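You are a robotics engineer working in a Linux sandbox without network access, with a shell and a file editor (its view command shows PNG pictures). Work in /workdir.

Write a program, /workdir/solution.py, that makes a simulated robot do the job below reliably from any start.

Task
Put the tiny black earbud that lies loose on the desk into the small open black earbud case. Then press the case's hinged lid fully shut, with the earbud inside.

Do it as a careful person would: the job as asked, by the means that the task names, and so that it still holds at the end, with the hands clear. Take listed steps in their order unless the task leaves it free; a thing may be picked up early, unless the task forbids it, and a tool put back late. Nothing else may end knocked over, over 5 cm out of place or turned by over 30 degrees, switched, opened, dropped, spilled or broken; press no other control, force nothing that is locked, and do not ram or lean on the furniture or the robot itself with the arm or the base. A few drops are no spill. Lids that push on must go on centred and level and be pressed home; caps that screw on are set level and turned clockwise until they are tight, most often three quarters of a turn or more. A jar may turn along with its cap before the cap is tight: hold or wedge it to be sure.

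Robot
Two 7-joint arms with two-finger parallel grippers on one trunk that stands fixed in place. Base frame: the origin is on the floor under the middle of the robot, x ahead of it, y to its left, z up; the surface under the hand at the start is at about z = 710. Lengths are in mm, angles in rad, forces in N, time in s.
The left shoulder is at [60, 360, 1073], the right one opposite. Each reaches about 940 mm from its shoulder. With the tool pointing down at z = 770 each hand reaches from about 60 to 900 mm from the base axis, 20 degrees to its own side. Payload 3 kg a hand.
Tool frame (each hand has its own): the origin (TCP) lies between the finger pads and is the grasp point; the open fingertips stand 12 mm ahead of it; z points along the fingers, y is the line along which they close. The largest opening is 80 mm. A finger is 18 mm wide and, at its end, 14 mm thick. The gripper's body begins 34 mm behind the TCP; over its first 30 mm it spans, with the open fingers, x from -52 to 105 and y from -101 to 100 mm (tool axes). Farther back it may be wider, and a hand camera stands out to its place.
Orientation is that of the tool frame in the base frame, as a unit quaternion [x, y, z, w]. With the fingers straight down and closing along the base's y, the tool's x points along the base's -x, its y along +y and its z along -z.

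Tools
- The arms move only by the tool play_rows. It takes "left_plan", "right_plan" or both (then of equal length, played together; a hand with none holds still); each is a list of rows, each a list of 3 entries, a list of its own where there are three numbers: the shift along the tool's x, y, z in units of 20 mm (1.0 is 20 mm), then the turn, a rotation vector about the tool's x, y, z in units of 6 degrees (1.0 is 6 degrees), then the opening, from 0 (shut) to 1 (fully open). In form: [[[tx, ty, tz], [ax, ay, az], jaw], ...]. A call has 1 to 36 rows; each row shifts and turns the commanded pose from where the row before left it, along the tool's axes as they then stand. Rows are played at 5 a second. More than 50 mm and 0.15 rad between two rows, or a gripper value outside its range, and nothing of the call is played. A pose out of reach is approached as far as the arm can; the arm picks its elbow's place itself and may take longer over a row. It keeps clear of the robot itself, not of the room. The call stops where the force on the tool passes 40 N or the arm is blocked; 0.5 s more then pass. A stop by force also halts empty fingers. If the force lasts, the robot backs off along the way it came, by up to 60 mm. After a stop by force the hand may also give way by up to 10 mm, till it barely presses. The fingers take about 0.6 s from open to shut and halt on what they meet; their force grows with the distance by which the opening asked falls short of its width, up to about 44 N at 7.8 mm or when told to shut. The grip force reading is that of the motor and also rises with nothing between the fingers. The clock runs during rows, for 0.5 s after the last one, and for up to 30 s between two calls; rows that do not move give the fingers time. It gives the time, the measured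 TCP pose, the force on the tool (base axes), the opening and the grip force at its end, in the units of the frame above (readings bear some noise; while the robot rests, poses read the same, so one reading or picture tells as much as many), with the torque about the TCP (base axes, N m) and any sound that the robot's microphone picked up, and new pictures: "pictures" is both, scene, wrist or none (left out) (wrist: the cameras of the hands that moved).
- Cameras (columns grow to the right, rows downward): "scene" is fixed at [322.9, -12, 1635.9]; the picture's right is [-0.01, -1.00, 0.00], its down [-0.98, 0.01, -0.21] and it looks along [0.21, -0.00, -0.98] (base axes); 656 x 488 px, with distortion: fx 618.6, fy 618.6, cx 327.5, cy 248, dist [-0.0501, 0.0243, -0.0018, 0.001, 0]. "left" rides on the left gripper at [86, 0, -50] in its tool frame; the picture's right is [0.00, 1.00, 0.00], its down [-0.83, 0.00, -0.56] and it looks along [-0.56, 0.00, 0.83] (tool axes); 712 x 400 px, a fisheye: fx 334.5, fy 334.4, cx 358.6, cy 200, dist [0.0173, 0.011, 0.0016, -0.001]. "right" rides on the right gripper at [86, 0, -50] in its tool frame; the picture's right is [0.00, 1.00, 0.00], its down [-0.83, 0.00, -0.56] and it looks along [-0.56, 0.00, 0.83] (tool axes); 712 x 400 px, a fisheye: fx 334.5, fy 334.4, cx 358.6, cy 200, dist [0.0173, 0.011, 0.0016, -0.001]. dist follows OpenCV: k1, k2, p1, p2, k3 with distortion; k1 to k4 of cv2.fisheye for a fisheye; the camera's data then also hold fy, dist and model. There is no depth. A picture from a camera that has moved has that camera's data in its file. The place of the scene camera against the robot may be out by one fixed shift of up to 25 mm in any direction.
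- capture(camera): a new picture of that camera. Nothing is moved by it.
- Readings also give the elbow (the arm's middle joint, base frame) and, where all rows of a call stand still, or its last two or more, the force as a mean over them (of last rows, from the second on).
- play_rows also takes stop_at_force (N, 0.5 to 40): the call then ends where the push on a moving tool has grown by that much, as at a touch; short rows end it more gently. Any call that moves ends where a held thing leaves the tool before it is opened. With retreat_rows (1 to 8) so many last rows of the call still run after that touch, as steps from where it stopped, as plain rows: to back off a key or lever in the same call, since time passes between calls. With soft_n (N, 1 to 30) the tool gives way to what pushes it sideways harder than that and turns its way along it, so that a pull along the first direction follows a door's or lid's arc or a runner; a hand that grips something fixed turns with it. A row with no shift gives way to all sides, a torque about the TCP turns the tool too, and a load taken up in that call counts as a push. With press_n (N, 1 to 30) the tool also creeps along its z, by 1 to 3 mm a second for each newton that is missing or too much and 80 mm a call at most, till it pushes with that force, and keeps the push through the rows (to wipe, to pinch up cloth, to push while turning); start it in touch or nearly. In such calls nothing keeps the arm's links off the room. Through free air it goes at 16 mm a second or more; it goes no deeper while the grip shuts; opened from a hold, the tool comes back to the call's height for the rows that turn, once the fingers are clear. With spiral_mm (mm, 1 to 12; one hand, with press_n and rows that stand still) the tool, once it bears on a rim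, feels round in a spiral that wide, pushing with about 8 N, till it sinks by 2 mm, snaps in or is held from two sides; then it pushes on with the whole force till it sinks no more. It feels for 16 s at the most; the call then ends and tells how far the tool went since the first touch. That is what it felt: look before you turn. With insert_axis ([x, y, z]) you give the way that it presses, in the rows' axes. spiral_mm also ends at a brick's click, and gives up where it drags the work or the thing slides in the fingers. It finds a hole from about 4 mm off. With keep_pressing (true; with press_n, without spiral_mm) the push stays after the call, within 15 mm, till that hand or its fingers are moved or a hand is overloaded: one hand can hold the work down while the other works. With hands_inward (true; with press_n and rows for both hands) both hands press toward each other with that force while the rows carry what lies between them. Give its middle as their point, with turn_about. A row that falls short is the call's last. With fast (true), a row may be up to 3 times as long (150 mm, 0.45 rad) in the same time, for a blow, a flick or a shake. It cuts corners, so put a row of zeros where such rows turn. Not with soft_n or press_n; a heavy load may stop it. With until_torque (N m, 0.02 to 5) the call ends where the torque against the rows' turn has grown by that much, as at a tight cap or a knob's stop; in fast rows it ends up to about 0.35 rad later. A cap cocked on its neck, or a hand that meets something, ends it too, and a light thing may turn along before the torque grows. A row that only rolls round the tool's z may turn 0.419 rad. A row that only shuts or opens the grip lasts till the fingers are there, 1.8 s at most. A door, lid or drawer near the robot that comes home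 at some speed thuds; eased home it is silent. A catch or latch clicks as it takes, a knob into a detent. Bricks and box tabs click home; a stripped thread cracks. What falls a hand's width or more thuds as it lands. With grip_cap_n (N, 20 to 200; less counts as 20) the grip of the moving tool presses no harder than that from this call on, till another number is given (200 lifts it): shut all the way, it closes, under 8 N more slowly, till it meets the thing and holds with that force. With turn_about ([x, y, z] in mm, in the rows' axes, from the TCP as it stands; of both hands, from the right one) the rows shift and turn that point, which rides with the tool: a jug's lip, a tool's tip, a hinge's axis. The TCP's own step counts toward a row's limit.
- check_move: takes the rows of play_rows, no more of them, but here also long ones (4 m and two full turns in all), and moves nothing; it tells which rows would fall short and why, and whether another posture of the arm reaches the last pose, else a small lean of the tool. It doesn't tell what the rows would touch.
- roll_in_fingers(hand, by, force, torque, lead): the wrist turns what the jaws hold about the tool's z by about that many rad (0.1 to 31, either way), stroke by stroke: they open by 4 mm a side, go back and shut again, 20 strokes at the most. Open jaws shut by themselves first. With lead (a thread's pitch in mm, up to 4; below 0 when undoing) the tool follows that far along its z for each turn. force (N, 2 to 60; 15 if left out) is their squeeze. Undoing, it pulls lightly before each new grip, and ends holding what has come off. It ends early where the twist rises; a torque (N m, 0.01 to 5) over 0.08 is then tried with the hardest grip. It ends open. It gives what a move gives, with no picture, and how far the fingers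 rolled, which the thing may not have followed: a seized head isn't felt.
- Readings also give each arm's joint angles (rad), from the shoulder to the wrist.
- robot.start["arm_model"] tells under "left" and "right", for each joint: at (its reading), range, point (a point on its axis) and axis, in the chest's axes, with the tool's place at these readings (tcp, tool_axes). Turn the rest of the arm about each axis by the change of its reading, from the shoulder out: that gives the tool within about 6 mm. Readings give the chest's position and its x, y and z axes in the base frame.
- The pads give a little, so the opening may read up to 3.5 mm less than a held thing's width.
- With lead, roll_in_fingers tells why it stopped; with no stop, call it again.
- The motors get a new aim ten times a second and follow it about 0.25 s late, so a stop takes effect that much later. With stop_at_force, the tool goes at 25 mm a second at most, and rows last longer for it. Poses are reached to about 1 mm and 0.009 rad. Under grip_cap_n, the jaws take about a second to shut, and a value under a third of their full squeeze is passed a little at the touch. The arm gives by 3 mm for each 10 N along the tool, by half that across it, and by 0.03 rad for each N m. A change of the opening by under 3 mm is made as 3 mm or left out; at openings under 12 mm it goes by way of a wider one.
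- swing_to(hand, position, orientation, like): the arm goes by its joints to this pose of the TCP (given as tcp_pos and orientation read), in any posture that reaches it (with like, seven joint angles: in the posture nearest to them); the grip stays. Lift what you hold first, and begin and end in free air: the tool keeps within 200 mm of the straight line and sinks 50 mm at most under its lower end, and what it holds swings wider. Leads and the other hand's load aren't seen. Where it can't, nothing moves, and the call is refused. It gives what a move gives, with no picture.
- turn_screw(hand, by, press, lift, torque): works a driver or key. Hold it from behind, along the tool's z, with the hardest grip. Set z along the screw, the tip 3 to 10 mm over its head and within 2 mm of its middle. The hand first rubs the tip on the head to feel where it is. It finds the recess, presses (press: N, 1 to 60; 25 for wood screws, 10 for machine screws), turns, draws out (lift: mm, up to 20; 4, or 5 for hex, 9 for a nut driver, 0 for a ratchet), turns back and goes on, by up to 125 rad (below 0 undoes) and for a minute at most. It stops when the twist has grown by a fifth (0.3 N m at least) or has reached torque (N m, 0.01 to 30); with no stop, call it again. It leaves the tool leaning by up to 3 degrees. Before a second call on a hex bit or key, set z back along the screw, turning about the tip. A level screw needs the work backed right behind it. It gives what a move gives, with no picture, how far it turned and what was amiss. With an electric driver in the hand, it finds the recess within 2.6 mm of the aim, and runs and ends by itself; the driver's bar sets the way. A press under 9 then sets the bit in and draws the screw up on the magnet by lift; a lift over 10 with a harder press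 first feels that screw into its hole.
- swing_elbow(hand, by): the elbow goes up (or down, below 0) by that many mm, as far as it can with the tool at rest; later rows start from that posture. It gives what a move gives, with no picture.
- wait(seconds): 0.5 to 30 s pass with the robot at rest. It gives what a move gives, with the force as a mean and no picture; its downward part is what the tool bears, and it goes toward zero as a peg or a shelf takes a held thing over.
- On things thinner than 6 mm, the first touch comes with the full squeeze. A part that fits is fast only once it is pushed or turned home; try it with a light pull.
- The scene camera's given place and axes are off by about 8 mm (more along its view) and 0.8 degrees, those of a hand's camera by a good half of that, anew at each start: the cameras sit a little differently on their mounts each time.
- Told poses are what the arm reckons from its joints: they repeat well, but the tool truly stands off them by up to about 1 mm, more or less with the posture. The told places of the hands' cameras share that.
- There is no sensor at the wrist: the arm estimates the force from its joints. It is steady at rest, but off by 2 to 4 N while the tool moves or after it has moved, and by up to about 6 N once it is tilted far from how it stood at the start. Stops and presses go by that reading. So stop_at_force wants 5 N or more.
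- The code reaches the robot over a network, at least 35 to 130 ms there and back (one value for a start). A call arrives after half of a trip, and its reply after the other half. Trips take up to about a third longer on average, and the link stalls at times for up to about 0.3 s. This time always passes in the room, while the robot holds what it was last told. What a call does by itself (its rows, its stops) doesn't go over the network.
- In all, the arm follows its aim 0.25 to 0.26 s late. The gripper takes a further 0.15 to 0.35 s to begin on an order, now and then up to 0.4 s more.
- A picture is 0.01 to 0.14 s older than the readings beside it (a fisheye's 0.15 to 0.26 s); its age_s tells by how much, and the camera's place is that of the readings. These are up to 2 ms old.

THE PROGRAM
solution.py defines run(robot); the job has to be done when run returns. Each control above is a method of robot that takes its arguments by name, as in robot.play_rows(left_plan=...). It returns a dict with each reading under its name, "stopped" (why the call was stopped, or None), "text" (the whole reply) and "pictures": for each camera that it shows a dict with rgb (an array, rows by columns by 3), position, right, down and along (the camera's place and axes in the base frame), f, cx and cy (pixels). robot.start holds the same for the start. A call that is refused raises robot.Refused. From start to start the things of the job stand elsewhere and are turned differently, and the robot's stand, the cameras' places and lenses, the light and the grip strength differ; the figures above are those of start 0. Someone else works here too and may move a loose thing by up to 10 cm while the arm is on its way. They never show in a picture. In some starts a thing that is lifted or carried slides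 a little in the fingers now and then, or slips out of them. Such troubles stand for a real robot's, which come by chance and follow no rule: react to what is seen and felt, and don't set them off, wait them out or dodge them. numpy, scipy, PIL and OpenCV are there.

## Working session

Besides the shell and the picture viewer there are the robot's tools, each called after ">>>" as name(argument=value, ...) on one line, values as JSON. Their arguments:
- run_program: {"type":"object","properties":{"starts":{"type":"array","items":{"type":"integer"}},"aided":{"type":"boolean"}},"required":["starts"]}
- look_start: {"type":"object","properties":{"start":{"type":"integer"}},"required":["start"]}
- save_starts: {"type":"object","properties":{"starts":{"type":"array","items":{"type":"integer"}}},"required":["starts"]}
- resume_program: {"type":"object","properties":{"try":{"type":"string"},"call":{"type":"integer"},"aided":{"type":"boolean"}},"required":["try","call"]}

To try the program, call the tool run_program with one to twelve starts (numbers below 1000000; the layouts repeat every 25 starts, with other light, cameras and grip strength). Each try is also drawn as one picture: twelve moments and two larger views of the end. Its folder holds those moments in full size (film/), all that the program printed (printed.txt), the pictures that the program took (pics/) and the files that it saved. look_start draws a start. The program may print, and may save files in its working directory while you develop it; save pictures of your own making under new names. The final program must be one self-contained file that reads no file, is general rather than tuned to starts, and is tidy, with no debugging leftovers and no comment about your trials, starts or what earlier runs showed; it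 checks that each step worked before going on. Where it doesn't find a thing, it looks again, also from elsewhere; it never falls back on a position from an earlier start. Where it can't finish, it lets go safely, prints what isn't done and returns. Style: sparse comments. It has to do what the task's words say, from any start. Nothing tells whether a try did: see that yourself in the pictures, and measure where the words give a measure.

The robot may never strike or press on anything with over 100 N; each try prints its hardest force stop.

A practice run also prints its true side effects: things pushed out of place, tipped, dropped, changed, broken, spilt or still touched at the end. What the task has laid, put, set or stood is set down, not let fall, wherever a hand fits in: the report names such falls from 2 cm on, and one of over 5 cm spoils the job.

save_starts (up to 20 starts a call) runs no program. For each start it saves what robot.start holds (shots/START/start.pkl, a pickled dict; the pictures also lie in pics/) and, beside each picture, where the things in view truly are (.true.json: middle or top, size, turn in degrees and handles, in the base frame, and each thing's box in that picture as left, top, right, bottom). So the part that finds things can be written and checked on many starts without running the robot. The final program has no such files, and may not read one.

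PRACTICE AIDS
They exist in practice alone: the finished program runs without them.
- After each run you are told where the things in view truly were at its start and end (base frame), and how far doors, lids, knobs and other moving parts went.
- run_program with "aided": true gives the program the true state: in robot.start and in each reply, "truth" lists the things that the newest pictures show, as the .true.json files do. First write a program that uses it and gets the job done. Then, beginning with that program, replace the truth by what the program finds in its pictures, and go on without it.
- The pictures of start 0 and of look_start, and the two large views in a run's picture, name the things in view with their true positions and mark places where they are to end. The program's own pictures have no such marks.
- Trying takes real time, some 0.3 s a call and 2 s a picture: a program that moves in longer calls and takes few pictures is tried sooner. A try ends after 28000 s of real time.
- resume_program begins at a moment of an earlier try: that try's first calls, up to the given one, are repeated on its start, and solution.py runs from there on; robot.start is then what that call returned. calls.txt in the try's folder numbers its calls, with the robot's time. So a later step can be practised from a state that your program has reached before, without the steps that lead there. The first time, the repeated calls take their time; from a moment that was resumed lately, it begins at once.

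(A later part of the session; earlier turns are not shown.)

```bash
cd /workdir; cat src/c_arm.py src/d_plan.py
```

```text
# ---------------------------------------------------------------- one arm

class Arm:
    def __init__(self, robot, side):
        self.robot, self.side = robot, side
        model = robot.start["arm_model"][side]
        chest, origin = np.array(robot.start["chest axes"]), np.array(robot.start["chest position"])
        self.zero, self.limits = np.array(model["at"]), np.array(model["range"])
        self.pivots, self.axes = np.array(model["point"]) @ chest + origin, unit(np.array(model["axis"]) @ chest)
        self.tcp, self.tool = np.array(model["tcp"]) @ chest + origin, (np.array(model["tool_axes"]) @ chest).T
        self.home = np.array([390, 440 if side == "left" else -440, 1080, 0, 0, 80.0])
        self.mount = np.zeros(6)
        self.calibrated = self.squeezing = self.clicked = False
        self.reply = robot.start
        self.pose = np.zeros(6)
        self.resync()

    def receive(self, reply):
        self.reply = reply
        self.clicked |= any(line.startswith("heard") and "click" in line for line in reply["text"].splitlines())

    def read(self, name):
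        return np.array(self.reply[f"{self.side}_{name}"], float)

    def measured(self):
        return self.read("tcp_pos"), Rotation.from_quat(self.read("orientation")).as_matrix()

    def resync(self):
        self.aim = position, axes = self.measured()
        yaw = np.degrees(np.arctan2(-axes[0, 1], axes[1, 1]))
        pitch = np.degrees(np.arctan2(axes[2, 0], -axes[2, 2]))
        self.pose = np.r_[position, self.pose[3] + wrap(yaw - self.pose[3]), pitch, self.read("width")]

    def play(self, poses, hold=0, **options):
        """One row for each pose; a stop raises Retry."""
        poses = list(poses) + [poses[-1]] * hold
        for first in range(0, len(poses), 36):
            rows = []
            for pose in poses[first:first + 36]:
                (position, axes), self.aim, self.pose = self.aim, (pose[:3], tool_axes(pose)), pose
                twist = Rotation.from_matrix(axes.T @ self.aim[1]).as_rotvec(degrees=True)
                jaw = 0.0 if self.squeezing else float(np.clip(pose[5] / 80, 0, 1))
                rows.append([((pose[:3] - position) @ axes / 20).tolist(), (twist / 6).tolist(), jaw])
            try:
                self.receive(self.robot.play_rows(**{f"{self.side}_plan": rows}, **options))
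            except self.robot.Refused as refusal:
                self.resync()
                raise Retry(f"a move was refused: {refusal}")
            if self.reply["stopped"] or "now the measured one" in self.reply["text"]:
                self.resync()
                raise Retry(f"the arm stopped: {self.reply['stopped']}")

    def move(self, *path, step=8.0, **options):
        poses = []
        for goal in path:
            start = poses[-1] if poses else self.pose
            if span(start, goal) > 0.01 or not poses:
                poses += [*between(np.array([start, goal]), step), goal]
        self.play(poses, **options)

    def rest(self):
        self.receive(self.robot.wait(seconds=0.5))

    def squeeze(self):
        self.squeezing = True
        self.play([self.pose], hold=9, grip_cap_n=20)
        self.pose = opened(self.pose, self.read("width"))
        return self.pose[5]

    def release(self, opening):
        self.squeezing = False
        self.play([opened(self.pose, opening)], hold=4)

    def unwrapped(self, strokes):
        """The strokes with their yaw in the turn that suits the last joint."""
        way = np.sign(self.axes[6] @ self.tool[:, 2])
        middle = self.pose[3] + way * np.degrees(self.read("joint angles")[6] - self.limits[6].mean())
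        strokes = strokes.copy()
        strokes[..., 3] += middle + wrap(strokes[:, :1, 3] - middle) - strokes[:, :1, 3]
        return strokes

    def within_reach(self, poses):
        """A quick test: whether the wrist can lie within an arm's length of the shoulder."""
        along = tool_axes(poses)[..., 2]
        offset = poses[..., :3] - 207 * along - self.pivots[0]
        ahead = (offset * along).sum(-1)
        return np.hypot(np.linalg.norm(offset - ahead[..., None] * along, axis=-1) - 88, ahead) < 716

    def chain(self, joints):
        axes, shift = np.tile(np.eye(3), (len(joints), 1, 1)), np.zeros((len(joints), 3))
        pivots, hinges = [], []
        for pivot, axis, angle in zip(self.pivots, self.axes, (joints - self.zero).T):
            pivots.append(axes @ pivot + shift)
            hinges.append(axes @ axis)
            axes = axes @ Rotation.from_rotvec(np.outer(angle, axis)).as_matrix()
            shift = pivots[-1] - axes @ pivot
        return axes @ self.tcp + shift, axes @ self.tool, np.array(pivots), np.array(hinges)

    def slack(self, room, path, jump=False):
        """Joint travel (rad) left at each step along paths, moving as the controller does; below 0 where one fails.

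        With jump, the way to a path's first pose doesn't count.
        """
        path = np.concatenate([np.broadcast_to(self.pose, path[:1].shape), path])
        joints = np.tile(self.read("joint angles"), (path.shape[1], 1))
        low, high = self.limits.T.copy()
        low[3] = 0.6  # the arm is stretched out near this elbow angle
        slack = []
        lead = len(between(path[:2], 25)) - 1 if jump else 0
        for poses in between(path, 25):
            for sweep in range(5):
                tcp, axes, pivots, hinges = self.chain(joints)
                twist = Rotation.from_matrix(tool_axes(poses) @ np.swapaxes(axes, 1, 2)).as_rotvec()
                error = np.c_[(poses[:, :3] - tcp) / 1000, twist]
                jacobian = np.concatenate([np.cross(hinges, tcp - pivots) / 1000, hinges], -1).transpose(1, 2, 0)
                square = jacobian @ np.swapaxes(jacobian, 1, 2) + 1e-5 * np.eye(6)
                change = (np.swapaxes(jacobian, 1, 2) @ np.linalg.solve(square, error[..., None]))[..., 0]
                joints = joints + change / np.maximum(np.abs(change).max(1, keepdims=True) / 0.3, 1)
                if sweep and np.mean(np.abs(error).max(1) < 0.02) > 0.9:
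                    break
            elbow, wrist, offset = pivots[3], pivots[4], hinges[5] * 78
            links = np.array([wrist, wrist + offset, wrist + offset + 0.25 * (elbow - wrist), (wrist + elbow) / 2, elbow])
            failed = (room.gap(links).min(0) < 68) | (np.abs(error).max(1) > 0.02)
            slack.append(np.where(failed, -1, np.minimum(joints - low, high - joints).min(1) - 0.1))
        return np.array(slack[lead:])


# ---------------------------------------------------------------- strokes: a few poses that do one thing, with a cost

def corners(strokes):
    return np.swapaxes(strokes, 0, 1)


def steps(strokes, step=7):
    """The poses along the strokes, last first."""
    return np.concatenate([between(corners(strokes), step)[::-1], strokes[None, :, 0]])


def keeps(poses, *rules):
    """Which strokes, given as their poses step by step, obey every rule (gap, shape, margin)."""
    clear = np.ones(poses.shape[1], bool)
    for step in poses:
        for gap, shape, margin in rules:
            clear[clear] = least(gap, shape, step[clear]) > margin
    return clear


def open_case_gap(points):
    return case_gap(points, np.array([0, 0, 0, 0, LID_OPEN]))


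def dipping(goal, rise, slant=1):
    """Strokes that come down to the goal, along the fingers or (slant 0) upright."""
    down = tool_axes(goal)[..., 2]
    down[:, :2] *= np.reshape(slant, (-1, 1))
    return np.stack([shifted(goal, down * (rise / down[:, 2])[:, None]), goal], 1)


def tip_over(spot, height, yaw, pitch, side):
    """Poses with a fingertip's lowest part at that spot; side 0 is both fingers, shut."""
    poses = np.c_[np.zeros((len(yaw), 2)), height + tip_drop(pitch), yaw, pitch, 80 * np.abs(side)]
    tip = np.c_[-8.75 * np.sign(pitch), 47 * side, np.full(len(yaw), 12)]
    poses[:, :2] = spot - np.einsum("nij,nj->ni", tool_axes(poses), tip)[:, :2]
    return poses


def pick_strokes(bud):
    """Grips from all sides. Off centre, one finger sweeps the earbud to the other."""
    grips = np.array([(46, 0), (64, 16), (64, -16), (80, 22), (80, -22), (80, 27), (80, -27)])
    hovers = np.array([(0, 30, 0), (25, 25, 4), (-25, 25, 4), (40, 12, 9), (-40, 12, 9)])
    yaw, pitch, grip, hover = combine(range(0, 360, 6), PITCHES, range(len(grips)), range(len(hovers))).T
    (opening, aside), (back, up, penalty) = grips[grip.astype(int)].T, hovers[hover.astype(int)].T
    goal = np.c_[bud[:2] + heading(yaw - 90) * aside[:, None], bud[2] + 1.5 + tip_drop(pitch), yaw, pitch, opening]
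    cost = penalty + (pitch / 12) ** 2 + (aside / 7) ** 2 + (wrap(yaw - bud[3], 90) / 10) ** 2
    cost += np.abs(wrap(yaw - bud[3], 180)) / 45
    return np.stack([shifted(goal, np.c_[heading(yaw) * back[:, None], up]), goal], 1), cost


@functools.cache
def insert_strokes(grip_pitch, width):
    """In the case's frame, each as deep as it can go: only jaws that close along its length fit in.

    An earbud that is let go at a tilt tumbles, and may end upright in the lid's way.
    """
    cargo, found, costs = held_bud(grip_pitch), [], []
    left = combine(range(0, 360, 10), PITCHES, (0, -10, 10))
    left = left[np.abs(left[:, 1] - grip_pitch) <= np.where(left[:, 0] % 180 == 90, 24, 0)]
    for fall, across in combine((1, 3, 5, 8, 11, 14, 17.5, 21, 26, 31), (0, -2, 2, -4, 4)):
        yaw, pitch, along = left.T
        goal = np.c_[np.zeros((len(left), 3)), yaw, pitch, np.full(len(left), width)]
        points = placed(cargo, goal)
        goal[:, :2] = np.c_[along, 0 * along + across] - points[..., :2].mean(1)
        goal[:, 2] = CASE_FLOOR + fall + np.maximum(tip_drop(pitch) - 1.5, -points[..., 2].min(1))
        strokes = dipping(goal, max(CASE_RIM + 11 - CASE_FLOOR - fall, 6))
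        fit = keeps(steps(strokes), (open_case_gap, FINGERS, 2), (open_case_gap, cargo, 0.8), (open_case_gap, PALM, 4))
        fit[fit] = keeps(steps(opened(strokes[fit], width + RELEASE)), (open_case_gap, FINGERS, 0.7))
        cost = (pitch / 12) ** 2 + np.abs(along) / 3 + abs(across) + np.abs(pitch - grip_pitch) * (0.2 + fall / 4)
        found.append(strokes[fit])
        costs.append(cost[fit] + 1.3 * fall + 25 * (fall > 20))
        left = left[~fit]
    return np.concatenate(found), np.concatenate(costs)


def lid_spot(length, depth, angle):
    """Where a point of the lid lies, that far from the hinge and from the lid's rim."""
    return HINGE + turn("x", -angle) @ [0, -length, depth]


@functools.cache
def shut_strokes(angle):
    """In the case's frame: a fingertip rides on the lid as it turns.

    The hinge is too stiff for a level push, which would only slide the case. So an upright lid is
    drawn over by its top edge while the finger bears on it; after that it can be pressed down.
    """
    yaw, pitch, side, along = combine(range(0, 360, 10), PITCHES, (0, 1, -1), (0, -10, 10)).T
    ahead, aside = np.abs(heading(yaw)).T
    sole = np.where(side, 7, 14) * ahead + 8.75 * aside * (pitch == 0)  # half the tip's lowest part, across the case
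    if angle > UPRIGHT:
        spots = [lid_spot(LID_LENGTH, 6, stage) + [0, 0, 1] for stage in (angle, (angle + LEANING) / 2, LEANING)]
        back = -sole  # a load on the edge's far side would hold the lid open
    else:
        spots = [lid_spot(27, LID, stage) for stage in (angle, angle / 2, 0)]
        back = sole
    spots = [spots[0] + [0, 0, 16], *spots, spots[-1] * [1, 1, 0] + [0, 0, spots[0][2] + 8]]
    strokes = np.stack([tip_over(np.c_[along, across + back], height, yaw, pitch, side) for _, across, height in spots], 1)
    fit = keeps(corners(strokes), (open_case_gap, PALM, 4))
    cost = (pitch / 12) ** 2 + (14 - sole) / 2 + 4 * np.abs(side) + np.abs(along) / 3
    return strokes[fit], cost[fit]


def riding(pose, case, end):
    """From above the lid: the poses that keep the fingertip on it, without slipping, till it stands at end."""
    poses, count = [], int((case[4] - end) / 5) + 2
    forward = np.r_[heading(case[3] - 90), 0] * np.radians(case[4] - end) / (count - 1)
    for angle in np.linspace(case[4], end, count):
        for _ in range(8):
            gaps = lid_gap(points := placed(TIP_SKIN, pose), [*case[:4], angle])
            pose = raised(pose, -gaps.min())
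        poses.append(pose)
        pose = shifted(pose, forward * (points[gaps.argmin(), 2] - case[2] - CASE_RIM))
    return np.array(poses)


@functools.cache
def hook_strokes(along):
    """In the case's frame: one finger dips into it, that far from its middle."""
    found, costs = [], []
    left = combine(range(0, 360, 10), PITCHES, (1, -1), (0, 1))
    for depth, inward, across in combine((9, 6), (0, 4), (0, -4, 4)):
        yaw, pitch, side, slant = left.T
        goal = tip_over(np.array([along - np.sign(along) * inward, across]), CASE_RIM - depth, yaw, pitch, side)
        strokes = dipping(goal, depth + 7, slant)
        fit = keeps(steps(strokes), (open_case_gap, FINGERS, 2.2))
        fit[fit] = keeps(corners(strokes[fit]), (open_case_gap, PALM, 6))
        found.append(strokes[fit])
        costs.append(((pitch / 12) ** 2 + inward / 2 + abs(across) / 2 + 9 - depth)[fit])
        left = left[~fit]
    return np.concatenate(found), np.concatenate(costs)


@functools.cache
def clasp_strokes():
    """In the case's frame: grips on the shut case, across it or end to end."""
    side, skew, pitch, along, slant = combine(range(0, 360, 90), (0, -12, 12, -24, 24), PITCHES,
                                              (0, -9, 9, -16, 16), (1, 0, 2)).T
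    endwise = side % 180 > 0
    goal = np.c_[along, 0 * along, 3 + tip_drop(pitch), side + skew, pitch, np.where(endwise, 80, 58)]
    strokes = dipping(goal, CASE_RIM + LID + 4, slant)
    fit = np.where(endwise, along == 0, np.abs(skew) < 20) & ((pitch != 0) | (slant == 1))
    fit[fit] = keeps(steps(strokes[fit]), (functools.partial(case_gap, case=np.zeros(5)), HAND, 4))
    cost = (pitch / 14) ** 2 + np.abs(along) / 3 + 8 * endwise + np.abs(skew) / 2 + np.abs(slant - 1)
    return strokes[fit], cost[fit]


def stray(places, home):
    """How far out of place a thing is; 1 is the most that it may be."""
    return np.maximum(np.linalg.norm(places[..., :2] - home[:2], axis=-1) / 50, np.abs(wrap(places[..., 3] - home[3])) / 30)


def trailed(case, along, pulls, count=12):
    """The places that the case passes while a finger inside draws it along; it swings in behind the finger."""
    places, step = [np.tile(case, (len(pulls), 1))], pulls * (1 - 6 / np.linalg.norm(pulls, axis=1, keepdims=True)) / count
    for _ in range(count):
        place = places[-1].copy()
        lever = along * heading(place[:, 3])
        place[:, 3] += np.degrees(lever[:, 0] * step[:, 1] - lever[:, 1] * step[:, 0]) / (along ** 2 + 25 ** 2)
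        place[:, :2] += lever + step - along * heading(place[:, 3])
        places.append(place)
    return np.array(places)


# ---------------------------------------------------------------- planning

def cheapest(graph):
    """The nodes on the cheapest way from the first to the last, or None."""
    before = sparse.csgraph.dijkstra(graph, indices=0, return_predecessors=True)[1]
    chain = [len(before) - 1]
    while chain[-1] > 0:
        chain.append(before[chain[-1]])
    return np.array(chain[::-1]) if chain[-1] == 0 else None


def shunned(poses, faults):
    return 5.0 ** (span(poses[:, None], faults) < 55).sum(1)


class Planner:
    """Chooses strokes and routes for one arm among the furniture, the case and the earbud."""

    MARGINS = np.array([ROOMY, 11.0])

    def __init__(self, arm, room, case, bud, grip=None, daring=False, wary=False):
        self.arm, self.room, self.case, self.bud, self.grip = arm, room, case, bud, grip
        self.daring, self.low = daring, grip is not None and not wary
        self.shape = HAND if grip is None else np.vstack([HAND, held_bud(grip[0])])

    def case_gap(self, points):
        return np.full(points.shape[:-1], 99.0) if self.case is None else case_gap(points, self.case)

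    def bud_gap(self, points):
        return np.full(points.shape[:-1], 99.0) if self.bud is None else bud_gap(points, self.bud)

    def gaps(self, poses):
        """For each pose, its distance from the furniture and from all else."""
        points = placed(self.shape, poses)
        low = points[..., 2] < DESK + 75
        others = np.full(low.shape, 99.0)
        others[low] = np.min([gap(points[low]) for gap in (self.room.ground_gap, self.case_gap, self.bud_gap)], 0)
        return np.stack([self.room.gap(points).min(-1), others.min(-1)], -1)

    def rank(self, strokes, cost, fits=None, tight=None, count=6):
        """The best few strokes that are safe and within reach, as (cost, stroke)."""
        tight = tight or (GRAZING if self.daring else TIGHT)
        strokes = self.arm.unwrapped(strokes)
        travel = span(self.arm.pose, strokes[:, 0])
        cost = cost + (0.01 if self.grip is None else 0.03) * travel + 2 * (travel > 12)
        order = np.argsort(cost)
        order = order[self.arm.within_reach(strokes[order]).all(1)]
        best = []
        for batch in np.array_split(order, len(order) // 400 + 1):
            if not len(batch) or len(best) >= count and best[-1][0] < cost[batch[0]]:
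                break
            batch = batch[keeps(corners(strokes[batch]), (self.room.gap, PALM[::6], tight),
                                (self.room.gap, self.shape, tight), (self.room.ground_gap, PALM, 6))]
            if len(batch) and fits:
                batch = batch[fits(strokes[batch])]
            if len(batch):
                room = least(self.room.gap, self.shape, steps(strokes[batch], 14)).min(0)
                slack = self.arm.slack(self.room, corners(strokes[batch]), jump=True).min(0)
                total = cost[batch] + 2 * np.maximum(ROOMY - room, 0) + 30 * np.maximum(0.2 - slack, 0)
                good = (room > tight) & (slack > 0)
                best = sorted(best + list(zip(total[good], batch[good])))[:count]
        return [(total, strokes[number]) for total, number in best]

    def exposure(self, poses):
        """The harm if the earbud slipped here: it may bounce off the desk, and it is hard to see on the mat."""
        spot, height = poses[:, :3], poses[:, 2] - DESK
        return (self.grip is not None) * (6 * (self.room.from_edge(spot) < height / 2) + 2 * (self.room.level(spot) > DESK))

    def rates(self, poses, limits):
        """What a mm of travel costs. The earbud is best carried low over the bare desk; else the hand flies high."""
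        gaps = np.concatenate([self.gaps(part) for part in np.array_split(poses, len(poses) // 200 + 1)])
        height = poses[:, 2] - DESK
        extra = np.maximum(height - 50, 0) / 5 if self.low else np.maximum(95 - height, 0) / 25
        extra += self.exposure(poses)
        extra += ((np.maximum(self.MARGINS - gaps, 0) / [3.5, 3]) ** 2).sum(-1)
        return np.where((gaps < limits).any(-1), BARRED, 1 + extra)

    def tolls(self, a, b, limits, faults):
        """What straight legs cost."""
        poses = np.linspace(a, b, 12).reshape(-1, 6)
        return span(a, b) * (self.rates(poses, limits) * shunned(poses, faults)).reshape(12, -1).mean(0)

    def scatter(self, start, goal, count):
        """Random poses round the straight way, between the start and the goal."""
        share = RANDOM.uniform(-0.3, 1.3, (count, 1)).clip(0, 1)
        spread = RANDOM.choice([12, 25, 50, 100], (count, 1)) * [1, 1, 1, 0.3, 0.12, 0]
        spread[::2, 2] *= 0.15 if self.low else 1.3
        poses = start + share * (goal - start) + RANDOM.normal(size=(count, 6)) * spread
        return np.vstack([start, poses[self.arm.within_reach(poses) & (poses[:, 2] > DESK + 15)], goal])

    def route(self, stroke, count):
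        """A cheap free path to the stroke's start over so many random poses, as (cost, path), or None."""
        start, goal, faults = self.arm.pose, stroke[0], np.zeros((0, 6))
        limits = np.minimum(self.gaps(np.array([start, goal])).min(0) - 1, [TIGHT + 2, 5])
        nodes = self.scatter(start, goal, count)
        rate = self.rates(nodes, limits)
        nodes, rate = nodes[rate < BARRED], rate[rate < BARRED]
        length, near = spatial.KDTree(nodes * SPAN).query(nodes * SPAN, min(20, len(nodes)))
        graph = sparse.csr_array(((length * (1 + length / 60) * (rate[:, None] + rate[near]) / 2).ravel(),
                                  (np.repeat(range(len(nodes)), near.shape[1]), near.ravel())))
        graph = graph.maximum(graph.T)
        for _ in range(150):
            chain = cheapest(graph)
            if chain is None or len(faults) > min(count, 6):
                return None
            a, b = chain[:-1], chain[1:]
            barred = self.tolls(nodes[a], nodes[b], limits, faults[:0]) > BARRED / 12
            if barred.any():
                graph[a[barred], b[barred]] = np.inf
                continue
            i, j = np.triu_indices(len(chain), 1)
            i, j = np.array([i, j])[:, (j - i < 3) | (i % 2 + j % 2 == 0) | (j == len(chain) - 1)]
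            shortcuts = 25 + self.tolls(nodes[chain[i]], nodes[chain[j]], limits, faults)
            path = nodes[chain[cheapest(sparse.csr_array((shortcuts, (i, j)), (len(chain),) * 2))]]
            poses, whole = between(path, 6), np.concatenate([path[1:], stroke[1:]])
            rates, slack = self.rates(poses, limits - 1), self.arm.slack(self.room, whole[:, None])[:, 0]
            bad = np.concatenate([poses[rates == BARRED], between([start, *whole], 25)[slack <= 0]])
            if not len(bad):
                return rates.mean() * span(path[:-1], path[1:]).sum(), path[1:]
            faults = np.vstack([faults, bad[len(bad) // 2]])
            graph.data *= shunned(nodes, faults[-1:])[graph.indices]
        return None

    def looks(self, target, yaw, distance, slant, opening):
        """Poses from which the hand's camera has a free view of the target in the middle of its picture."""
        swing, tilt, scale = combine(range(-120, 121, 15), range(-30, 16, 5), (0.85, 1, 1.15, 1.4)).T
        poses = opened(np.c_[np.zeros((len(swing), 3)), yaw + swing, 34 - slant + tilt, 0 * swing], opening)
        axes = tool_axes(poses)
        eyes = target - (scale * distance)[:, None] * (axes @ SIGHT)
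        poses[:, :3] = eyes - axes @ CAMERA
        view = self.room.gap(np.linspace(eyes, target + [0, 0, 25], 20)).min(0)
        cost = np.abs(swing) + np.abs(tilt) + 100 * np.abs(scale - 1) + 4 * np.maximum(30 - view, 0)
        high = keeps(poses[None], (self.room.ground_gap, HAND, 70))
        return self.rank(poses[high, None], (cost + 10 * self.exposure(poses))[high], tight=25)

    def picks(self):
        def fits(strokes):
            closing = [strokes[:, -1] * [1, 1, 1, 1, 1, share] for share in (0.7, 0.45, 0.2)]
            return keeps(np.concatenate([closing, steps(strokes, 12)]),
                         (self.room.ground_gap, FINGERS, 1.2), (self.case_gap, HAND, 4))

        strokes, cost = pick_strokes(self.bud)
        prospects = self.prospects()
        cost += np.interp(strokes[:, -1, 4], PITCHES, np.minimum(prospects - prospects.min(), REGRIP))
        spot = strokes[:, -1, :3]
        good = (self.room.level(spot) == self.bud[2]) & (self.room.from_edge(spot) > 8)
        return self.rank(strokes[good], cost[good], fits)

    def lays(self):
        """Strokes that set the held earbud down on the bare desk."""
        bay, (pitch, width) = self.room.bay(), self.grip
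        goal = combine(range(len(bay)), [DESK + 2 + tip_drop(pitch)], range(0, 360, 30), [pitch], [width])
        strokes = dipping(np.c_[bay[goal[:, 0].astype(int)], goal[:, 1:]], 25, 0)
        strokes = strokes[keeps(corners(strokes), (self.case_gap, FINGERS, 45), (self.case_gap, PALM, 10))]
        return self.rank(strokes, np.zeros(len(strokes)))

    def inserts(self, grip=None, **options):
        strokes, cost = insert_strokes(*grip or self.grip)
        return self.rank(attach(strokes, self.case), cost, **options)

    def prospects(self):
        """What putting the earbud in will cost after a grip at each pitch."""
        return np.array([(self.inserts((pitch, 15), count=1) or [(BARRED,)])[0][0] for pitch in PITCHES])

    def shuts(self, **options):
        strokes, cost = shut_strokes(round(self.case[4] / 4) * 4)
        return self.rank(attach(strokes, self.case), cost, **options)

    def returns(self, home):
        """Strokes that lift the shut case a little and set it down near that place."""
        shifts = np.vstack([circle(radius, 0, count) for radius, count in ((0, 1), (14, 6), (26, 10), (35, 14))])
        spot, twist = combine(range(len(shifts)), (0, -10, 10, -19, 19)).T
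        shifts = shifts[spot.astype(int)]
        goals = np.c_[home[:3] + shifts, self.case[3] + wrap(home[3] - self.case[3]) + twist]
        miss = (np.linalg.norm(shifts, axis=1) / 11) ** 2 + (twist / 7) ** 2
        good = self.passable(np.array([np.broadcast_to(home[:4], goals.shape), goals]))
        grips, cost = clasp_strokes()
        first = attach(grips, self.case)
        fit = self.arm.within_reach(first).all(1) & keeps(corners(first), (self.room.gap, HAND, GRAZING))
        grips, cost, first = grips[fit], cost[fit], first[fit]
        lasts = [attach(grips, goal)[:, ::-1] for goal in goals[good]]
        strokes = [np.concatenate([first, raised(first[:, 1:], 8), raised(last[:, :1], 8), last], 1) for last in lasts]
        return self.rank(np.concatenate(strokes), np.add.outer(miss[good], cost).ravel())

    def workable(self, tight):
        """Whether what is left to do can be done with the case where it stands."""
        if self.bud is not None:
            strokes, cost = map(np.concatenate, zip(*(insert_strokes(pitch, 15) for pitch in PITCHES[PITCHES > -30])))
            good = cost < (45 if tight > TIGHT else BARRED)
            if not self.rank(attach(strokes[good], self.case), cost[good], tight=tight, count=1):
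                return False
        return bool(self.shuts(tight=tight, count=1))

    def pulls(self, worker, home):
        """Strokes that draw the case to where the worker's hand can get at it, or at least toward there.

        Each comes as (cost, stroke, the case's place after it).
        """
        length, direction = combine(range(30, 211, 15), range(0, 360, 12)).T
        pulls = heading(direction) * length[:, None]
        tracks = {along: trailed(self.case, along, pulls) for along in (-16, 16)}
        found = []
        for along, track in tracks.items():
            sky = np.array([self.room.sky(place) for place in track[-1]])
            tried = []
            extra = length / 8 + 15 * (stray(track[-1], home) > 0.72)
            useful = np.flatnonzero(self.passable(track) & (sky > 45))
            for i in useful[np.argsort(extra[useful])]:
                if len(tried) < 5 and all(np.linalg.norm(pulls[i] - pulls[j]) > 25 for j in tried):
                    if Planner(worker, self.room, track[-1, i], self.bud).workable(17):
                        tried.append(i)
                        found += self.hooks(along, pulls[i], track[:, i], extra[i])
        if not found or min(entry[0] for entry in found) > 65:
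            bay = self.room.bay()
            remote = lambda places: np.linalg.norm(places[..., None, :2] - bay, axis=-1).min(-1)
            for along, track in tracks.items():
                left = remote(track[-1])
                useful = np.flatnonzero(self.passable(track) & (left < remote(self.case) - 15) & (length < 100))
                tried = []
                for i in useful[np.argsort((left + length / 2)[useful])]:
                    if len(tried) < 8 and all(np.linalg.norm(pulls[i] - pulls[j]) > 22 for j in tried):
                        tried.append(i)
                        found += self.hooks(along, pulls[i], track[:, i], 45 + (left[i] + length[i]) / 8)
        return sorted(found, key=lambda entry: entry[0])[:8]

    def passable(self, track):
        """Which of the case's tracks stay away from the desk's and the mat's edges and from other things."""
        turned = np.concatenate([heading(track[..., 3]), 0 * track[..., :1]], -1)
        tips = track[..., :3] + np.multiply.outer([-16, 16], turned)
        clear = True
        for gap, margin in ((self.room.from_edge, 28), (self.room.from_mat_edge, 28), (self.bud_gap, 42), (self.room.gap, 35)):
            gaps = gap(tips).min(0)
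            clear &= (gaps > np.minimum(margin, gaps[0] - 1)).all(0)
        return clear

    def hooks(self, along, pull, track, extra):
        def fits(strokes):
            clear = keeps(steps(strokes, 15), (self.room.ground_gap, FINGERS, 3), (self.bud_gap, HAND, 4))
            for share, place in zip(np.linspace(0, 1, len(track))[2::2], track[2::2]):
                poses = strokes[None, clear, 1] + share * np.r_[pull, 0, 0, 0, 0]
                lid = functools.partial(lid_gap, case=place)
                clear[clear] = keeps(poses, (lid, PALM, 5), (lid, FINGERS, 0))
            return clear

        strokes, cost = hook_strokes(along)
        strokes = attach(strokes, self.case)
        strokes = np.concatenate([strokes, shifted(strokes[:, ::-1], np.r_[pull, 0])], 1)
        cost = cost + extra + abs(track[-1, 3] - track[0, 3]) / 8
        return [(*entry, track[-1]) for entry in self.rank(strokes, cost, fits, count=2)]
```

```bash
cd /workdir; cat src/e_job.py
```

```text
# ---------------------------------------------------------------- the job

class Job:
    # High above anything that can stand on a desk in front of the robot.
    FIRST_LOOKS = np.array([[420, -150, 1090, 90, 20, 80], [400, -100, 1090, 0, 10, 80], [400, -250, 1090, 45, 10, 80.0]])
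    # The spot on the desk, the heading, the distance, the slant and the opening.
    OVERVIEWS = [([120, 110, 0], 0, 400, 14, 44), ([130, 130, 0], 90, 320, 34, 10), ([170, 220, 0], 10, 300, 50, 60),
                 ([260, 120, 0], 60, 260, 30, 60), ([150, -40, 0], 0, 280, 15, 60), ([60, 150, 0], 130, 260, 15, 60)]

    def __init__(self, robot):
        self.robot = robot
        self.arms = [Arm(robot, "right"), Arm(robot, "left")]
        self.room = self.case = self.home = self.bud = self.grip = self.way_back = None
        self.unsure = {"case", "earbud"}
        self.released = self.stowed = self.latched = self.cramped = self.ill_held = self.shaken = False
        self.picks = self.presses = self.false_alarms = self.glimpse = 0

    # Getting about

    def planner(self, arm=None, daring=False):
        return Planner(arm or self.arm, self.room, self.case, self.bud, self.grip, daring, wary=bool(self.unsure))

    def options(self, rank, arm):
        return rank(self.planner(arm)) or [(cost + 100, *rest) for cost, *rest in rank(self.planner(arm, daring=True))]

    def offers(self, rank, extra=lambda arm: 0):
        """Each hand that has strokes for a step, with them, the best first."""
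        offers = [(arm, self.options(rank, arm)) for arm in self.arms if arm is self.arm or self.grip is None]
        return sorted((offer for offer in offers if offer[1]),
                      key=lambda offer: offer[1][0][0] + 8 * (offer[0] is not self.arm) + extra(offer[0]))

    def go(self, ranked):
        """Travel to the start of the best stroke that has a route; returns its entry, or None."""
        planner = self.planner()
        for entry in ranked:
            length = span(self.arm.pose, entry[1][0])
            routes = [(0, entry[1][:1])] if length < 12 else []
            for count, fair in ((0, 0), (2500, 1.7), (25000, 4)):
                if not routes or min(route[0] for route in routes) > fair * (length + 60):
                    routes += filter(None, [planner.route(entry[1], count)])
            if routes:
                self.way_back = None
                self.arm.move(*min(routes, key=lambda route: route[0])[1], step=22)
                return entry
        return None

    def park(self):
        poses = np.array([[[*self.arm.home[:3], yaw, 0, 80]] for yaw in range(0, 360, 45)])
        if not self.go(self.planner().rank(poses, np.abs(wrap(poses[:, 0, 3])) / 10)):
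            raise OutOfReach("no safe way to draw the hand back")

    def approach(self, what, thing, rank, offers=None):
        """Hover at the start of a stroke and make sure that the thing is still there; returns the entry's rest."""
        for arm, ranked in self.offers(rank) if offers is None else offers:
            if arm is not self.arm:
                self.park()
                self.arm = arm
                self.calibrate()
                ranked = self.options(rank, arm)
            if entry := self.go(ranked):
                stroke = shifted(entry[1], np.broadcast_to(self.confirm(thing), entry[1][:, :3].shape))
                self.arm.move(stroke[0])
                self.way_back = stroke[0]
                return stroke, *entry[2:]
        raise OutOfReach(f"no safe way to {what}")

    # Looking

    def look(self):
        self.arm.rest()
        picture = self.robot.capture(camera=self.arm.side)["pictures"][self.arm.side]
        return View(picture, *self.arm.measured(), self.arm.read("width"), self.arm.mount, self.grip is not None)

    def tour(self, outlooks):
        """A view from each of the outlooks that the hand can get to."""
        for *outlook, opening in outlooks:
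            if self.go(self.planner().looks(*outlook, opening if self.grip is None else self.grip[1])):
                yield self.look()

    def overviews(self):
        return [(to_world(np.array(spot, float), self.room.corner), yaw + self.room.corner[3], *rest)
                for spot, yaw, *rest in self.OVERVIEWS]

    def find_desk(self):
        for arm in self.arms:
            arm.move(arm.home, step=35)
        views = []
        for pose, yaws in zip(self.FIRST_LOOKS, ([0], [0], range(-24, 25, 3))):
            self.arm.move(pose, step=35)
            views.append(self.look().mask(None))
            corner = sweep(views, desk_outline, combine(range(200, 800, 140), (-230, -90, 50), [DESK], yaws), 70, 5)[0]
            if match(views, desk_outline, corner, NO_SHIFT, 5)[0] > 0.65:
                self.room = Room(corner)
                return
        raise Retry("the desk is not in view")

    def calibrate(self):
        if not self.arm.calibrated:
            views = list(itertools.islice(self.tour(self.overviews()), 2))
            score, corner = calibrate(views, self.room) if views else (0, None)
            if score < 0.6:
                raise Retry("the pictures don't fit the desk")
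            if not any(arm.calibrated for arm in self.arms):
                self.room.corner = corner
            self.arm.calibrated = True
            self.search(views)

    def search(self, views):
        if "case" in self.unsure:
            score, case = find_case(views, self.room)
            if score < 0.7:
                return
            case[4] = np.clip(case[4], 0, LID_OPEN)
            if self.case is not None:
                case[3] = self.case[3] + wrap(case[3] - self.case[3], 180 if case[4] < 12 else 360)
            self.case, self.home = case, case.copy() if self.home is None else self.home
            self.unsure.remove("case")
        if "earbud" in self.unsure:
            score, bud = find_bud(views, self.room, self.case)
            if score > 0.7:
                self.bud, self.released, self.glimpse = bud, False, 0
                self.unsure.remove("earbud")
            elif self.picks:
                self.glimpse = max(self.glimpse, filled(views[-1], self.case))
                if self.released and self.glimpse > 0.6:
                    self.stowed, self.unsure = True, set()

    def survey(self):
        """Look for what may have moved: first where it was, then all over the desk."""
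        last, yaw = self.case if "case" in self.unsure or self.bud is None else self.bud, self.arm.pose[3]
        if self.bud is None and self.grip is None and self.picks and not self.stowed:
            yaw = self.case[3] + 90 + np.clip(wrap(yaw - self.case[3] - 90), -90, 90)  # not from behind the lid
        near = [] if last is None else [(last[:3], yaw, 190, 17, 60), (last[:3], yaw + 80, 230, 17, 60)]
        for view in self.tour(near + self.overviews()):
            self.search([view])
            if not self.unsure:
                return
        if self.unsure == {"earbud"} and (self.released or self.glimpse > 0.64):  # it lies nowhere else
            self.stowed, self.unsure = True, set()
        else:
            raise Retry(f"the {min(self.unsure)} is nowhere to be seen")

    def confirm(self, thing):
        """The slight shift by which the thing's place is corrected."""
        outline, place = (case_outline, self.case) if thing == "case" else (bud_outline, self.bud)
        score, rival, shift = slip(self.look().mask(self.room), outline, place)
        if score < 0.45 - 0.1 * self.false_alarms or rival > 0.17 + 0.1 * self.false_alarms:
            self.false_alarms += 1
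            raise Retry(f"the {thing} is not seen where it was")
        self.false_alarms = 0
        place[:3] += shift
        return shift

    # Handling

    def pull(self, worker):
        """Draw the case into the open, with one finger in it."""
        (_, hook, end, way_out), case = self.approach("draw the case out", "case", lambda planner: planner.pulls(worker, self.home))
        self.arm.move(hook, stop_at_force=10)
        self.way_back = None
        self.arm.move(end, way_out)
        self.case, self.cramped = case, False
        self.unsure.add("case")

    def pick(self, offers):
        (hover, goal), = self.approach("grip the earbud", "earbud", Planner.picks, offers)
        self.arm.move(goal, stop_at_force=10)
        width = self.arm.squeeze()
        if not 9 < width < 23:
            raise Retry("the earbud is not between the fingers")
        self.grip, self.bud, self.picks = (goal[4], round(width)), None, self.picks + 1
        self.arm.move(opened(hover, width))
        self.ill_held = askew(self.look(), goal[4]) > 2 or width > 19

    def fetch(self):
        """Pick the earbud up, once the same hand can get at the case."""
        roomy = {arm: not self.cramped and self.planner(arm).workable(12) for arm in self.arms}
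        offers = self.offers(Planner.picks, lambda arm: 60 * (not roomy[arm]))
        if offers and roomy[offers[0][0]]:
            return self.pick(offers)
        try:
            self.pull(offers[0][0] if offers else self.arm)
        except OutOfReach:
            self.cramped = False
            self.pick([offer for offer in self.offers(Planner.picks) if self.planner(offer[0]).workable(GRAZING)])

    def set_down(self, goal, short):
        """Lower what is held and let go; a touch up to that far short of the goal counts as arriving."""
        try:
            self.arm.move(goal, stop_at_force=8)
        except Retry:
            if self.arm.pose[2] > goal[2] + short or self.arm.read("width") < 8:
                raise
        self.arm.release(max(self.arm.read("width"), goal[5] - 2) + RELEASE)
        return self.arm.pose[5]

    def insert(self, offers):
        (hover, goal), = self.approach("put the earbud in", "case", Planner.inserts, offers)
        self.ill_held = True  # if it meets the rim, it has shifted in the fingers
        opening = self.set_down(goal, self.case[2] + CASE_RIM - 6 + tip_drop(goal[4]) - goal[2])
        self.grip, self.released, self.unsure = None, True, {"case", "earbud"}
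        self.arm.move(opened(hover, opening))

    def lay_down(self):
        if not (entry := self.go(self.planner().lays())):
            raise OutOfReach("no safe way to lay the earbud down")
        self.way_back, goal = entry[1]
        opening = self.set_down(goal, 10)
        self.grip, self.bud, self.unsure = None, np.r_[goal[:2], DESK, goal[3]], {"case", "earbud"}
        self.arm.move(opened(self.way_back, opening))

    def deliver(self):
        """Put the earbud in, or lay it down where a better grip can be had."""
        offers = self.offers(Planner.inserts)
        cost = offers[0][1][0][0] if offers else BARRED
        if self.picks < 5 and (self.ill_held or cost > self.planner().prospects()[PITCHES > -30].min() + REGRIP):
            return self.lay_down()
        try:
            self.insert(offers)
        except OutOfReach:
            self.cramped = True
            self.lay_down()

    def feel(self, pose):
        """Come down on a surface expected at this pose; returns how much higher it lies."""
        self.arm.move(raised(pose, 3), step=4, hold=2)
        unloaded = self.arm.read("ft_force")[2]
        for depth in np.arange(0, 5, 0.8):
            self.arm.move(raised(pose, -depth), step=1.5, hold=2)
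            rise = self.arm.read("tcp_pos")[2] - pose[2]
            if rise + depth > 1 and self.arm.read("ft_force")[2] - unloaded > 2.5:
                return rise
        raise Retry("the finger did not meet the lid")

    def shut(self):
        stroke, = self.approach("shut the lid", "case", Planner.shuts)
        self.arm.clicked = False
        if self.case[4] > UPRIGHT:
            arc = riding(stroke[0], self.case, LEANING)
            arc = raised(arc, self.feel(arc[0]))
            arc[:, 2] -= np.interp(np.linspace(self.case[4], LEANING, len(arc)), [55, 68, 78], [0.8, 1.5, 2.6])
            self.arm.move(arc[0], hold=2)
            self.arm.move(*arc, step=2)
            self.case[4] = LEANING
        else:
            arc = riding(stroke[0], self.case, 0)
            self.presses += 1
            self.arm.move(raised(arc[0], 3), *raised(arc, -1), raised(arc[-1], -1.5 - self.presses), step=3, hold=2)
            self.latched, self.case[4] = self.case[4] == 0, 0  # a lid that was home already makes no sound
        self.arm.move(stroke[-1])
        self.latched |= self.arm.clicked
        self.unsure.add("case")

    def close(self):
        if self.presses > 4:
            raise OutOfReach("the lid does not stay down")
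        try:
            self.shut()
        except OutOfReach:
            if self.case[4] < 85:
                raise
            self.pull(self.arm)

    def put_back(self):
        (_, grip, *carry, way_out), = self.approach("put the case back", "case", lambda planner: planner.returns(self.home))
        self.arm.move(grip, stop_at_force=10)
        if self.arm.squeeze() < 25:
            raise Retry("the case is not between the fingers")
        self.way_back = None
        self.arm.move(*carry[:-1])
        self.set_down(opened(carry[-1], min(grip[5] - 3, 77)), 6)
        self.case[:4] = np.r_[to_world(to_local(self.case[:3], grip), carry[-1]), self.case[3] + carry[-1][3] - grip[3]]
        self.unsure.add("case")
        self.arm.move(way_out)

    def recover(self):
        """Let go of anything but a well held earbud, back out, and trust no place."""
        self.shaken, way_back, self.way_back = False, self.way_back, None
        self.arm.rest()
        width = self.arm.read("width")
        if self.arm.squeezing and (self.grip is None or width < 8):
            self.grip = None
            self.arm.release(min(width + 10, 80))
        if self.grip is None or not self.ill_held:
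            self.unsure |= {"case"} if self.stowed or self.grip else {"case", "earbud"}
        if way_back is not None:
            self.arm.move(opened(way_back, self.arm.pose[5]))

    # What comes next

    def left_to_do(self):
        steps = [(not self.stowed, "the earbud is not in the case", self.fetch if self.grip is None else self.deliver),
                 (not self.latched or self.case[4] > 20, "the lid is not shut", self.close),
                 (self.case is not None and stray(self.case, self.home) > 0.86, "the case is out of its place", self.put_back)]
        return [step[1:] for step in steps if step[0]]

    def next_step(self):
        needs = [(self.shaken, self.recover), (self.room is None, self.find_desk),
                 (not self.arm.calibrated, self.calibrate), (self.unsure, self.survey)]
        return next(iter([step for needed, step in needs if needed] + [step for _, step in self.left_to_do()]), None)

    def work(self):
        patience = 60
        while patience > 0 and (step := self.next_step()):
            patience -= 1
            try:
                step()
            except Retry as trouble:
                print(f"Trying again: {trouble}.")
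                patience -= 8 if isinstance(trouble, OutOfReach) else 1
                self.shaken = True

    def leave(self):
        """Set down whatever is held and clear the hand."""
        for _ in range(3):
            try:
                if self.shaken:
                    self.recover()
                if self.grip is not None:
                    self.lay_down()
                return self.room and self.park()
            except Retry:
                self.shaken = True
        print("Not done: the hand is not drawn back.")


def run(robot):
    job = Job(robot)
    job.work()
    job.leave()
    lacking = [text for text, _ in job.left_to_do()]
    print(f"Not done: {'; '.join(lacking)}." if lacking else "Done: the earbud is in the case and the lid is shut.")
```

```bash
cd /workdir; cat dev/rec.py; cat dev/sim.py; cat dev/rep.py; cat dev/d.sh; ls runs | tail -5
```

```text
# ---- dev: recording
import pickle, time
LOG = []
def dbg(*a):
    with open('dbg.txt', 'a') as f: print(*a, file=f)
np.set_printoptions(suppress=True, precision=2, linewidth=200)
def spy(name):
    f = globals()[name]
    def g(*a, **k):
        r = f(*a, **k); dbg('    ', name, len(LOG) - 1, r); return r
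    globals()[name] = g
for n in ('find_case', 'find_bud', 'slip', 'filled', 'askew', 'calibrate'): spy(n)
class Tap:
    def __init__(s, robot): s.r, s.start, s.Refused, s.n, s.last = robot, robot.start, robot.Refused, 0, None
    def __getattr__(s, name):
        def call(**k):
            s.n += 1; r = s.last = getattr(s.r, name)(**k)
            if r.get('stopped'): dbg('    STOP', s.n, r['stopped'], '|', r['text'][:400].replace('\n', ' / '))
            for l in r['text'].splitlines():
                if l.startswith('heard'): dbg('    ', l)
            return r
        return call
_look, _next, _go, _feel = Job.look, Job.next_step, Job.go, Job.feel
def look(self):
    v = _look(self); r = self.robot.last; T = {t['name']: t for t in r.get('truth') or []}
    LOG.append(dict(tag=self.step, cam=self.arm.side, pic=r['pictures'][self.arm.side], read={k: v for k, v in self.arm.reply.items() if k not in ('pictures', 'arm_model', 'truth')},
                    known={k: T.get(k) for k in ('earbud', 'earbud case', 'earbud case lid')}, corner=self.room and self.room.corner, laden=self.grip is not None, mount=self.arm.mount.copy(),
                    case=None if self.case is None else self.case.copy(), bud=None if self.bud is None else self.bud.copy()))
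    if 'earbud case' in T and 'earbud case lid' in T: dbg('     truth', T['earbud case']['centre'], T['earbud case']['yaw'], T['earbud case lid']['now'], T.get('earbud', {}).get('centre'), T.get('earbud', {}).get('yaw'))
    return v
def next_step(self):
    s = _next(self); self.step = s and s.__name__; dbg(self.step, 'call', self.robot.n, 'cpu %.0f' % time.process_time(), self.room and self.room.corner if self.step == 'calibrate' else ''); return s
def go(self, ranked):
    e = _go(self, ranked); dbg('   go', self.arm.side, e and ('%.0f' % e[0], e[1][-1].round(0))); return e
def feel(self, pose):
    r = _feel(self, pose); dbg('     feel %.1f' % r); return r
Job.look, Job.next_step, Job.go, Job.feel = look, next_step, go, feel
_play = Arm.play; MIC = {}; MOVES = []
def play(self, poses, hold=0, **o):
    p0 = self.pose.copy(); j0 = self.read('joint angles')
    try: return _play(self, poses, hold, **o)
    finally:
        MOVES.append(dict(n=self.robot.n, side=self.side, poses=np.array([p0, *poses]), j0=j0, j1=self.read('joint angles'), f=self.read('ft_force'), step=JOB[0].step, corner=JOB[0].room and JOB[0].room.corner))
        if WATCH and self.robot.start.get('truth') and JOB[0].room and least(JOB[0].room.gap, HAND, between(MOVES[-1]['poses'], 10)).min(initial=99) < 30:
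            T = self.robot.r.capture(camera='scene').get('truth') or []
            now = {t['name']: t['now'] for t in T if t['name'].startswith('microphone') and 'now' in t}
            if any(abs(v - MIC.get(k, 0)) > 0.05 for k, v in now.items()): dbg('    MIC move', len(MOVES) - 1, now, MOVES[-1]['f'])
            MIC.update(now)
Arm.play = play; JOB = []; WATCH = True
_init = Job.__init__
def init(self, robot): JOB.append(self); self.step = None; _init(self, robot)
Job.__init__ = init
_run = run
def run(robot):
    try: _run(Tap(robot))
    finally: pickle.dump(LOG, open('log.pkl', 'wb')); pickle.dump(MOVES, open('moves.pkl', 'wb'))
"""Offline run of the job on a kinematic stand-in: python sim.py 0 1 2 ..."""
from fake import *
OFF={0:(0,0),1:(0,0),2:(-50,-50),3:(0,50),4:(50,-50),5:(300,0),6:(0,50),7:(0,50),8:(50,0),9:(-100,0),10:(-50,0),11:(0,0),12:(-50,-50),13:(-50,50),14:(-250,-50),15:(-100,-100),16:(100,0),17:(-200,0),18:(0,50),19:(-200,100),20:(0,50),21:(-200,0),22:(-50,50),23:(0,0),24:(0,-50)}
S=load(['src/a_geometry.py','src/b_vision.py','src/c_arm.py','src/d_plan.py','src/e_job.py']); globals().update({k:v for k,v in S.items() if k not in('load','__name__')})
np.set_printoptions(suppress=True,precision=1,linewidth=200)
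ROOM=Room(np.zeros(4)); S['askew']=lambda *a:0
class Bot(Fake):
    def play_rows(s,left_plan=None,right_plan=None,**kw):
        h='left' if left_plan else 'right'; a=s.arms[h]; p,R=s.pose[h]; q=np.array([s.state[h+'_joint angles']],float)
        for t,w,jaw in left_plan or right_plan:
            assert np.linalg.norm(t)*20<=50 and np.radians(np.linalg.norm(w)*6)<=.15,(t,w)
            s.rows+=1; p=p+R@t*20; R=R@Rot.from_rotvec(np.array(w)*6,degrees=True).as_matrix()
            for _ in range(3):
                tcp,ax,P,A=a.chain(q); J=np.concatenate([np.cross(A,tcp-P)/1000,A],-1)[:,0].T
                q=q+np.linalg.pinv(J)@np.r_[(p-tcp[0])/1000,Rot.from_matrix(R@ax[0].T).as_rotvec()]
            s.margin=min(s.margin,np.minimum(q-a.limits[:,0],a.limits[:,1]-q).min())
            width=jaw*80 or (s.held if s.job.arm.squeezing else 0); s.state[h+'_width']=width
            s.trace.append((h,np.r_[p,np.degrees(np.arctan2(-R[0,1],R[1,1])),np.degrees(np.arctan2(R[2,0],-R[2,2])),width],s.job.grip is not None))
        s.pose[h]=p,R; s.state.update({h+'_tcp_pos':p,h+'_orientation':Rot.from_matrix(R).as_quat(),h+'_joint angles':q[0]})
        return dict(s.reply(),text='heard: click' if s.job.case is not None and s.job.case[4]<=UPRIGHT else '')
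class Sim(Job):
    def find_desk(s):
        for arm in s.arms: arm.move(arm.home,step=35)
        s.arm.move(s.FIRST_LOOKS[0],step=35); s.room=ROOM
    def calibrate(s):
        if not s.arm.calibrated:
            list(itertools.islice(s.tour(s.overviews()),2)); s.arm.calibrated=True; s.search(None)
    def look(s): return None
    def search(s,views):
        if s.bud is not None and s.picks: s.bud[3]=s.bud[3]
        if s.case is None: s.case,s.bud=s.truth; s.home=s.case.copy() if s.first is None else s.first
        if getattr(s,"released",0) or getattr(s,"delivered",0): s.stowed=True
        s.unsure=set()
    def confirm(s,thing): return np.zeros(3)
    def feel(s,pose): return 0.
    def lay_down(s): s.notes.append('LAY'); Job.lay_down(s)
    def approach(s,what,thing,*a):
        s.robot.held=35 if 'back' in what else 15
        r=Job.approach(s,what,thing,*a); g=r[0][1]; name=what.split()[0]
        room=least(s.room.gap,HAND,between(r[0],5)).min()
        s.notes.append('%s%s[p%.0f r%.0f%s]'%(name,'L'*(s.arm.side=='left'),g[4],room,' fall%.0f tilt%.0f'%(placed(held_bud(s.grip[0]),g)[:,2].min()-s.case[2]-CASE_FLOOR,g[4]-s.grip[0]) if what=='put the earbud in' else ' o%.0f d%.0f'%(g[5],wrap(g[3]-s.bud[3],90)) if name=='grip' else ' %.0fmm'%np.linalg.norm(r[0][2,:2]-g[:2]) if name=='draw' else ''))
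        return r
def make(n):
    st,T=layout(n); r=Bot(S,st,T); job=r.job=Sim(r); job.notes=[]; job.first=None; ROOM.corner=np.array([442.5+OFF[n%25][0],-92.5+OFF[n%25][1],710,0.])
    c,b=T['earbud case'],T['earbud']; job.truth=np.array([*c['centre'][:2],710,c['yaw'],100.]),np.array([*b['centre'][:2],710,b['yaw']],float); return r,job
def report(n,r,job):
    t=time.time(); job.work(); job.leave(); P=np.array([p for h,p,_ in r.trace]); Z=[p[2]-710 for _,p,l in r.trace if l]
    print(n,'FAIL' if job.left_to_do() else 'ok','room %.0f'%least(ROOM.gap,HAND,P).min(),'j %.2f'%r.margin,'rows',r.rows,'laden',len(Z),'z%.0f'%max(Z or [0]),'stray %.2f'%stray(job.case,job.home),'t%.0f'%(time.time()-t),*job.notes,flush=True)
if __name__=='__main__':
    for n in map(int,sys.argv[1:]): report(n,*make(n))
"""Short report on recorded runs: python dev/rep.py 018"""
import sys,glob,re
for d in sorted(glob.glob(f'/workdir/runs/{sys.argv[1]}_*'),key=lambda d:int(d.split('start')[-1])):
    T=open(d+'/dbg.txt').read().replace('np.float64','').replace('array','').replace('np.float32','').replace('np.int64','')
    steps=[l.split()[0] for l in T.splitlines() if not l.startswith(' ')]
    ab=dict(find_desk='D',calibrate='C',fetch='f',deliver='d',survey='.',close='c',put_back='B',recover='R'); 
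    num=lambda n,k=0: [float(x) for x in re.findall(n+r' \d+ \(*([-\d.e]+)',T)]
    f=lambda v:' '.join('%.2f'%x for x in v)
    print(d.split('/')[-1],''.join(ab.get(s,'') for s in steps),'cpu',re.findall(r'cpu (\d+)',T)[-1],'left' if 'go left' in T else '','| cal',f(num('calibrate')),'| case',f(num('find_case')),'| bud',f(num('find_bud')),'| slip',f(num('slip')),'| askew',*map(int,num('askew')),'| filled',f(num('filled')),'| feel',*re.findall(r'feel (\S+)',T))
    for l in open(d+'/printed.txt').read().splitlines():
        if not l.startswith('Done'): print('      ',l[:200])
    for l in T.splitlines():
        if 'MIC' in l: print('      ',l)
#!/bin/bash
sed -e 's/np.float64//g; s/np.float32//g; s/array//g; s/\(\.[0-9][0-9]\)[0-9]*/\1/g; s/  */ /g' /workdir/runs/$1/dbg.txt | cut -c1-${2:-230}
020_start104
020_start106
020_start107
021_start24
022_start6
```

```bash
cd /workdir/dev; export OMP_NUM_THREADS=1; (python sim.py 1 &  python sim.py 17; wait)
```

```text
Trying again: no safe way to lay the earbud down.
17 ok room 13 j 0.24 rows 307 laden 49 z109 stray 0.00 t21 grip[p42 r13 o64 d13] LAY put[p42 r21 fall31 tilt0] shut[p0 r33] shut[p0 r39]
1 ok room 20 j 0.19 rows 422 laden 34 z48 stray 0.70 t75 draw[p48 r23 90mm] grip[p-18 r65 o46 d3] put[p-18 r21 fall14 tilt0] shut[p-12 r24] shut[p0 r22] put[p-30 r22]
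```

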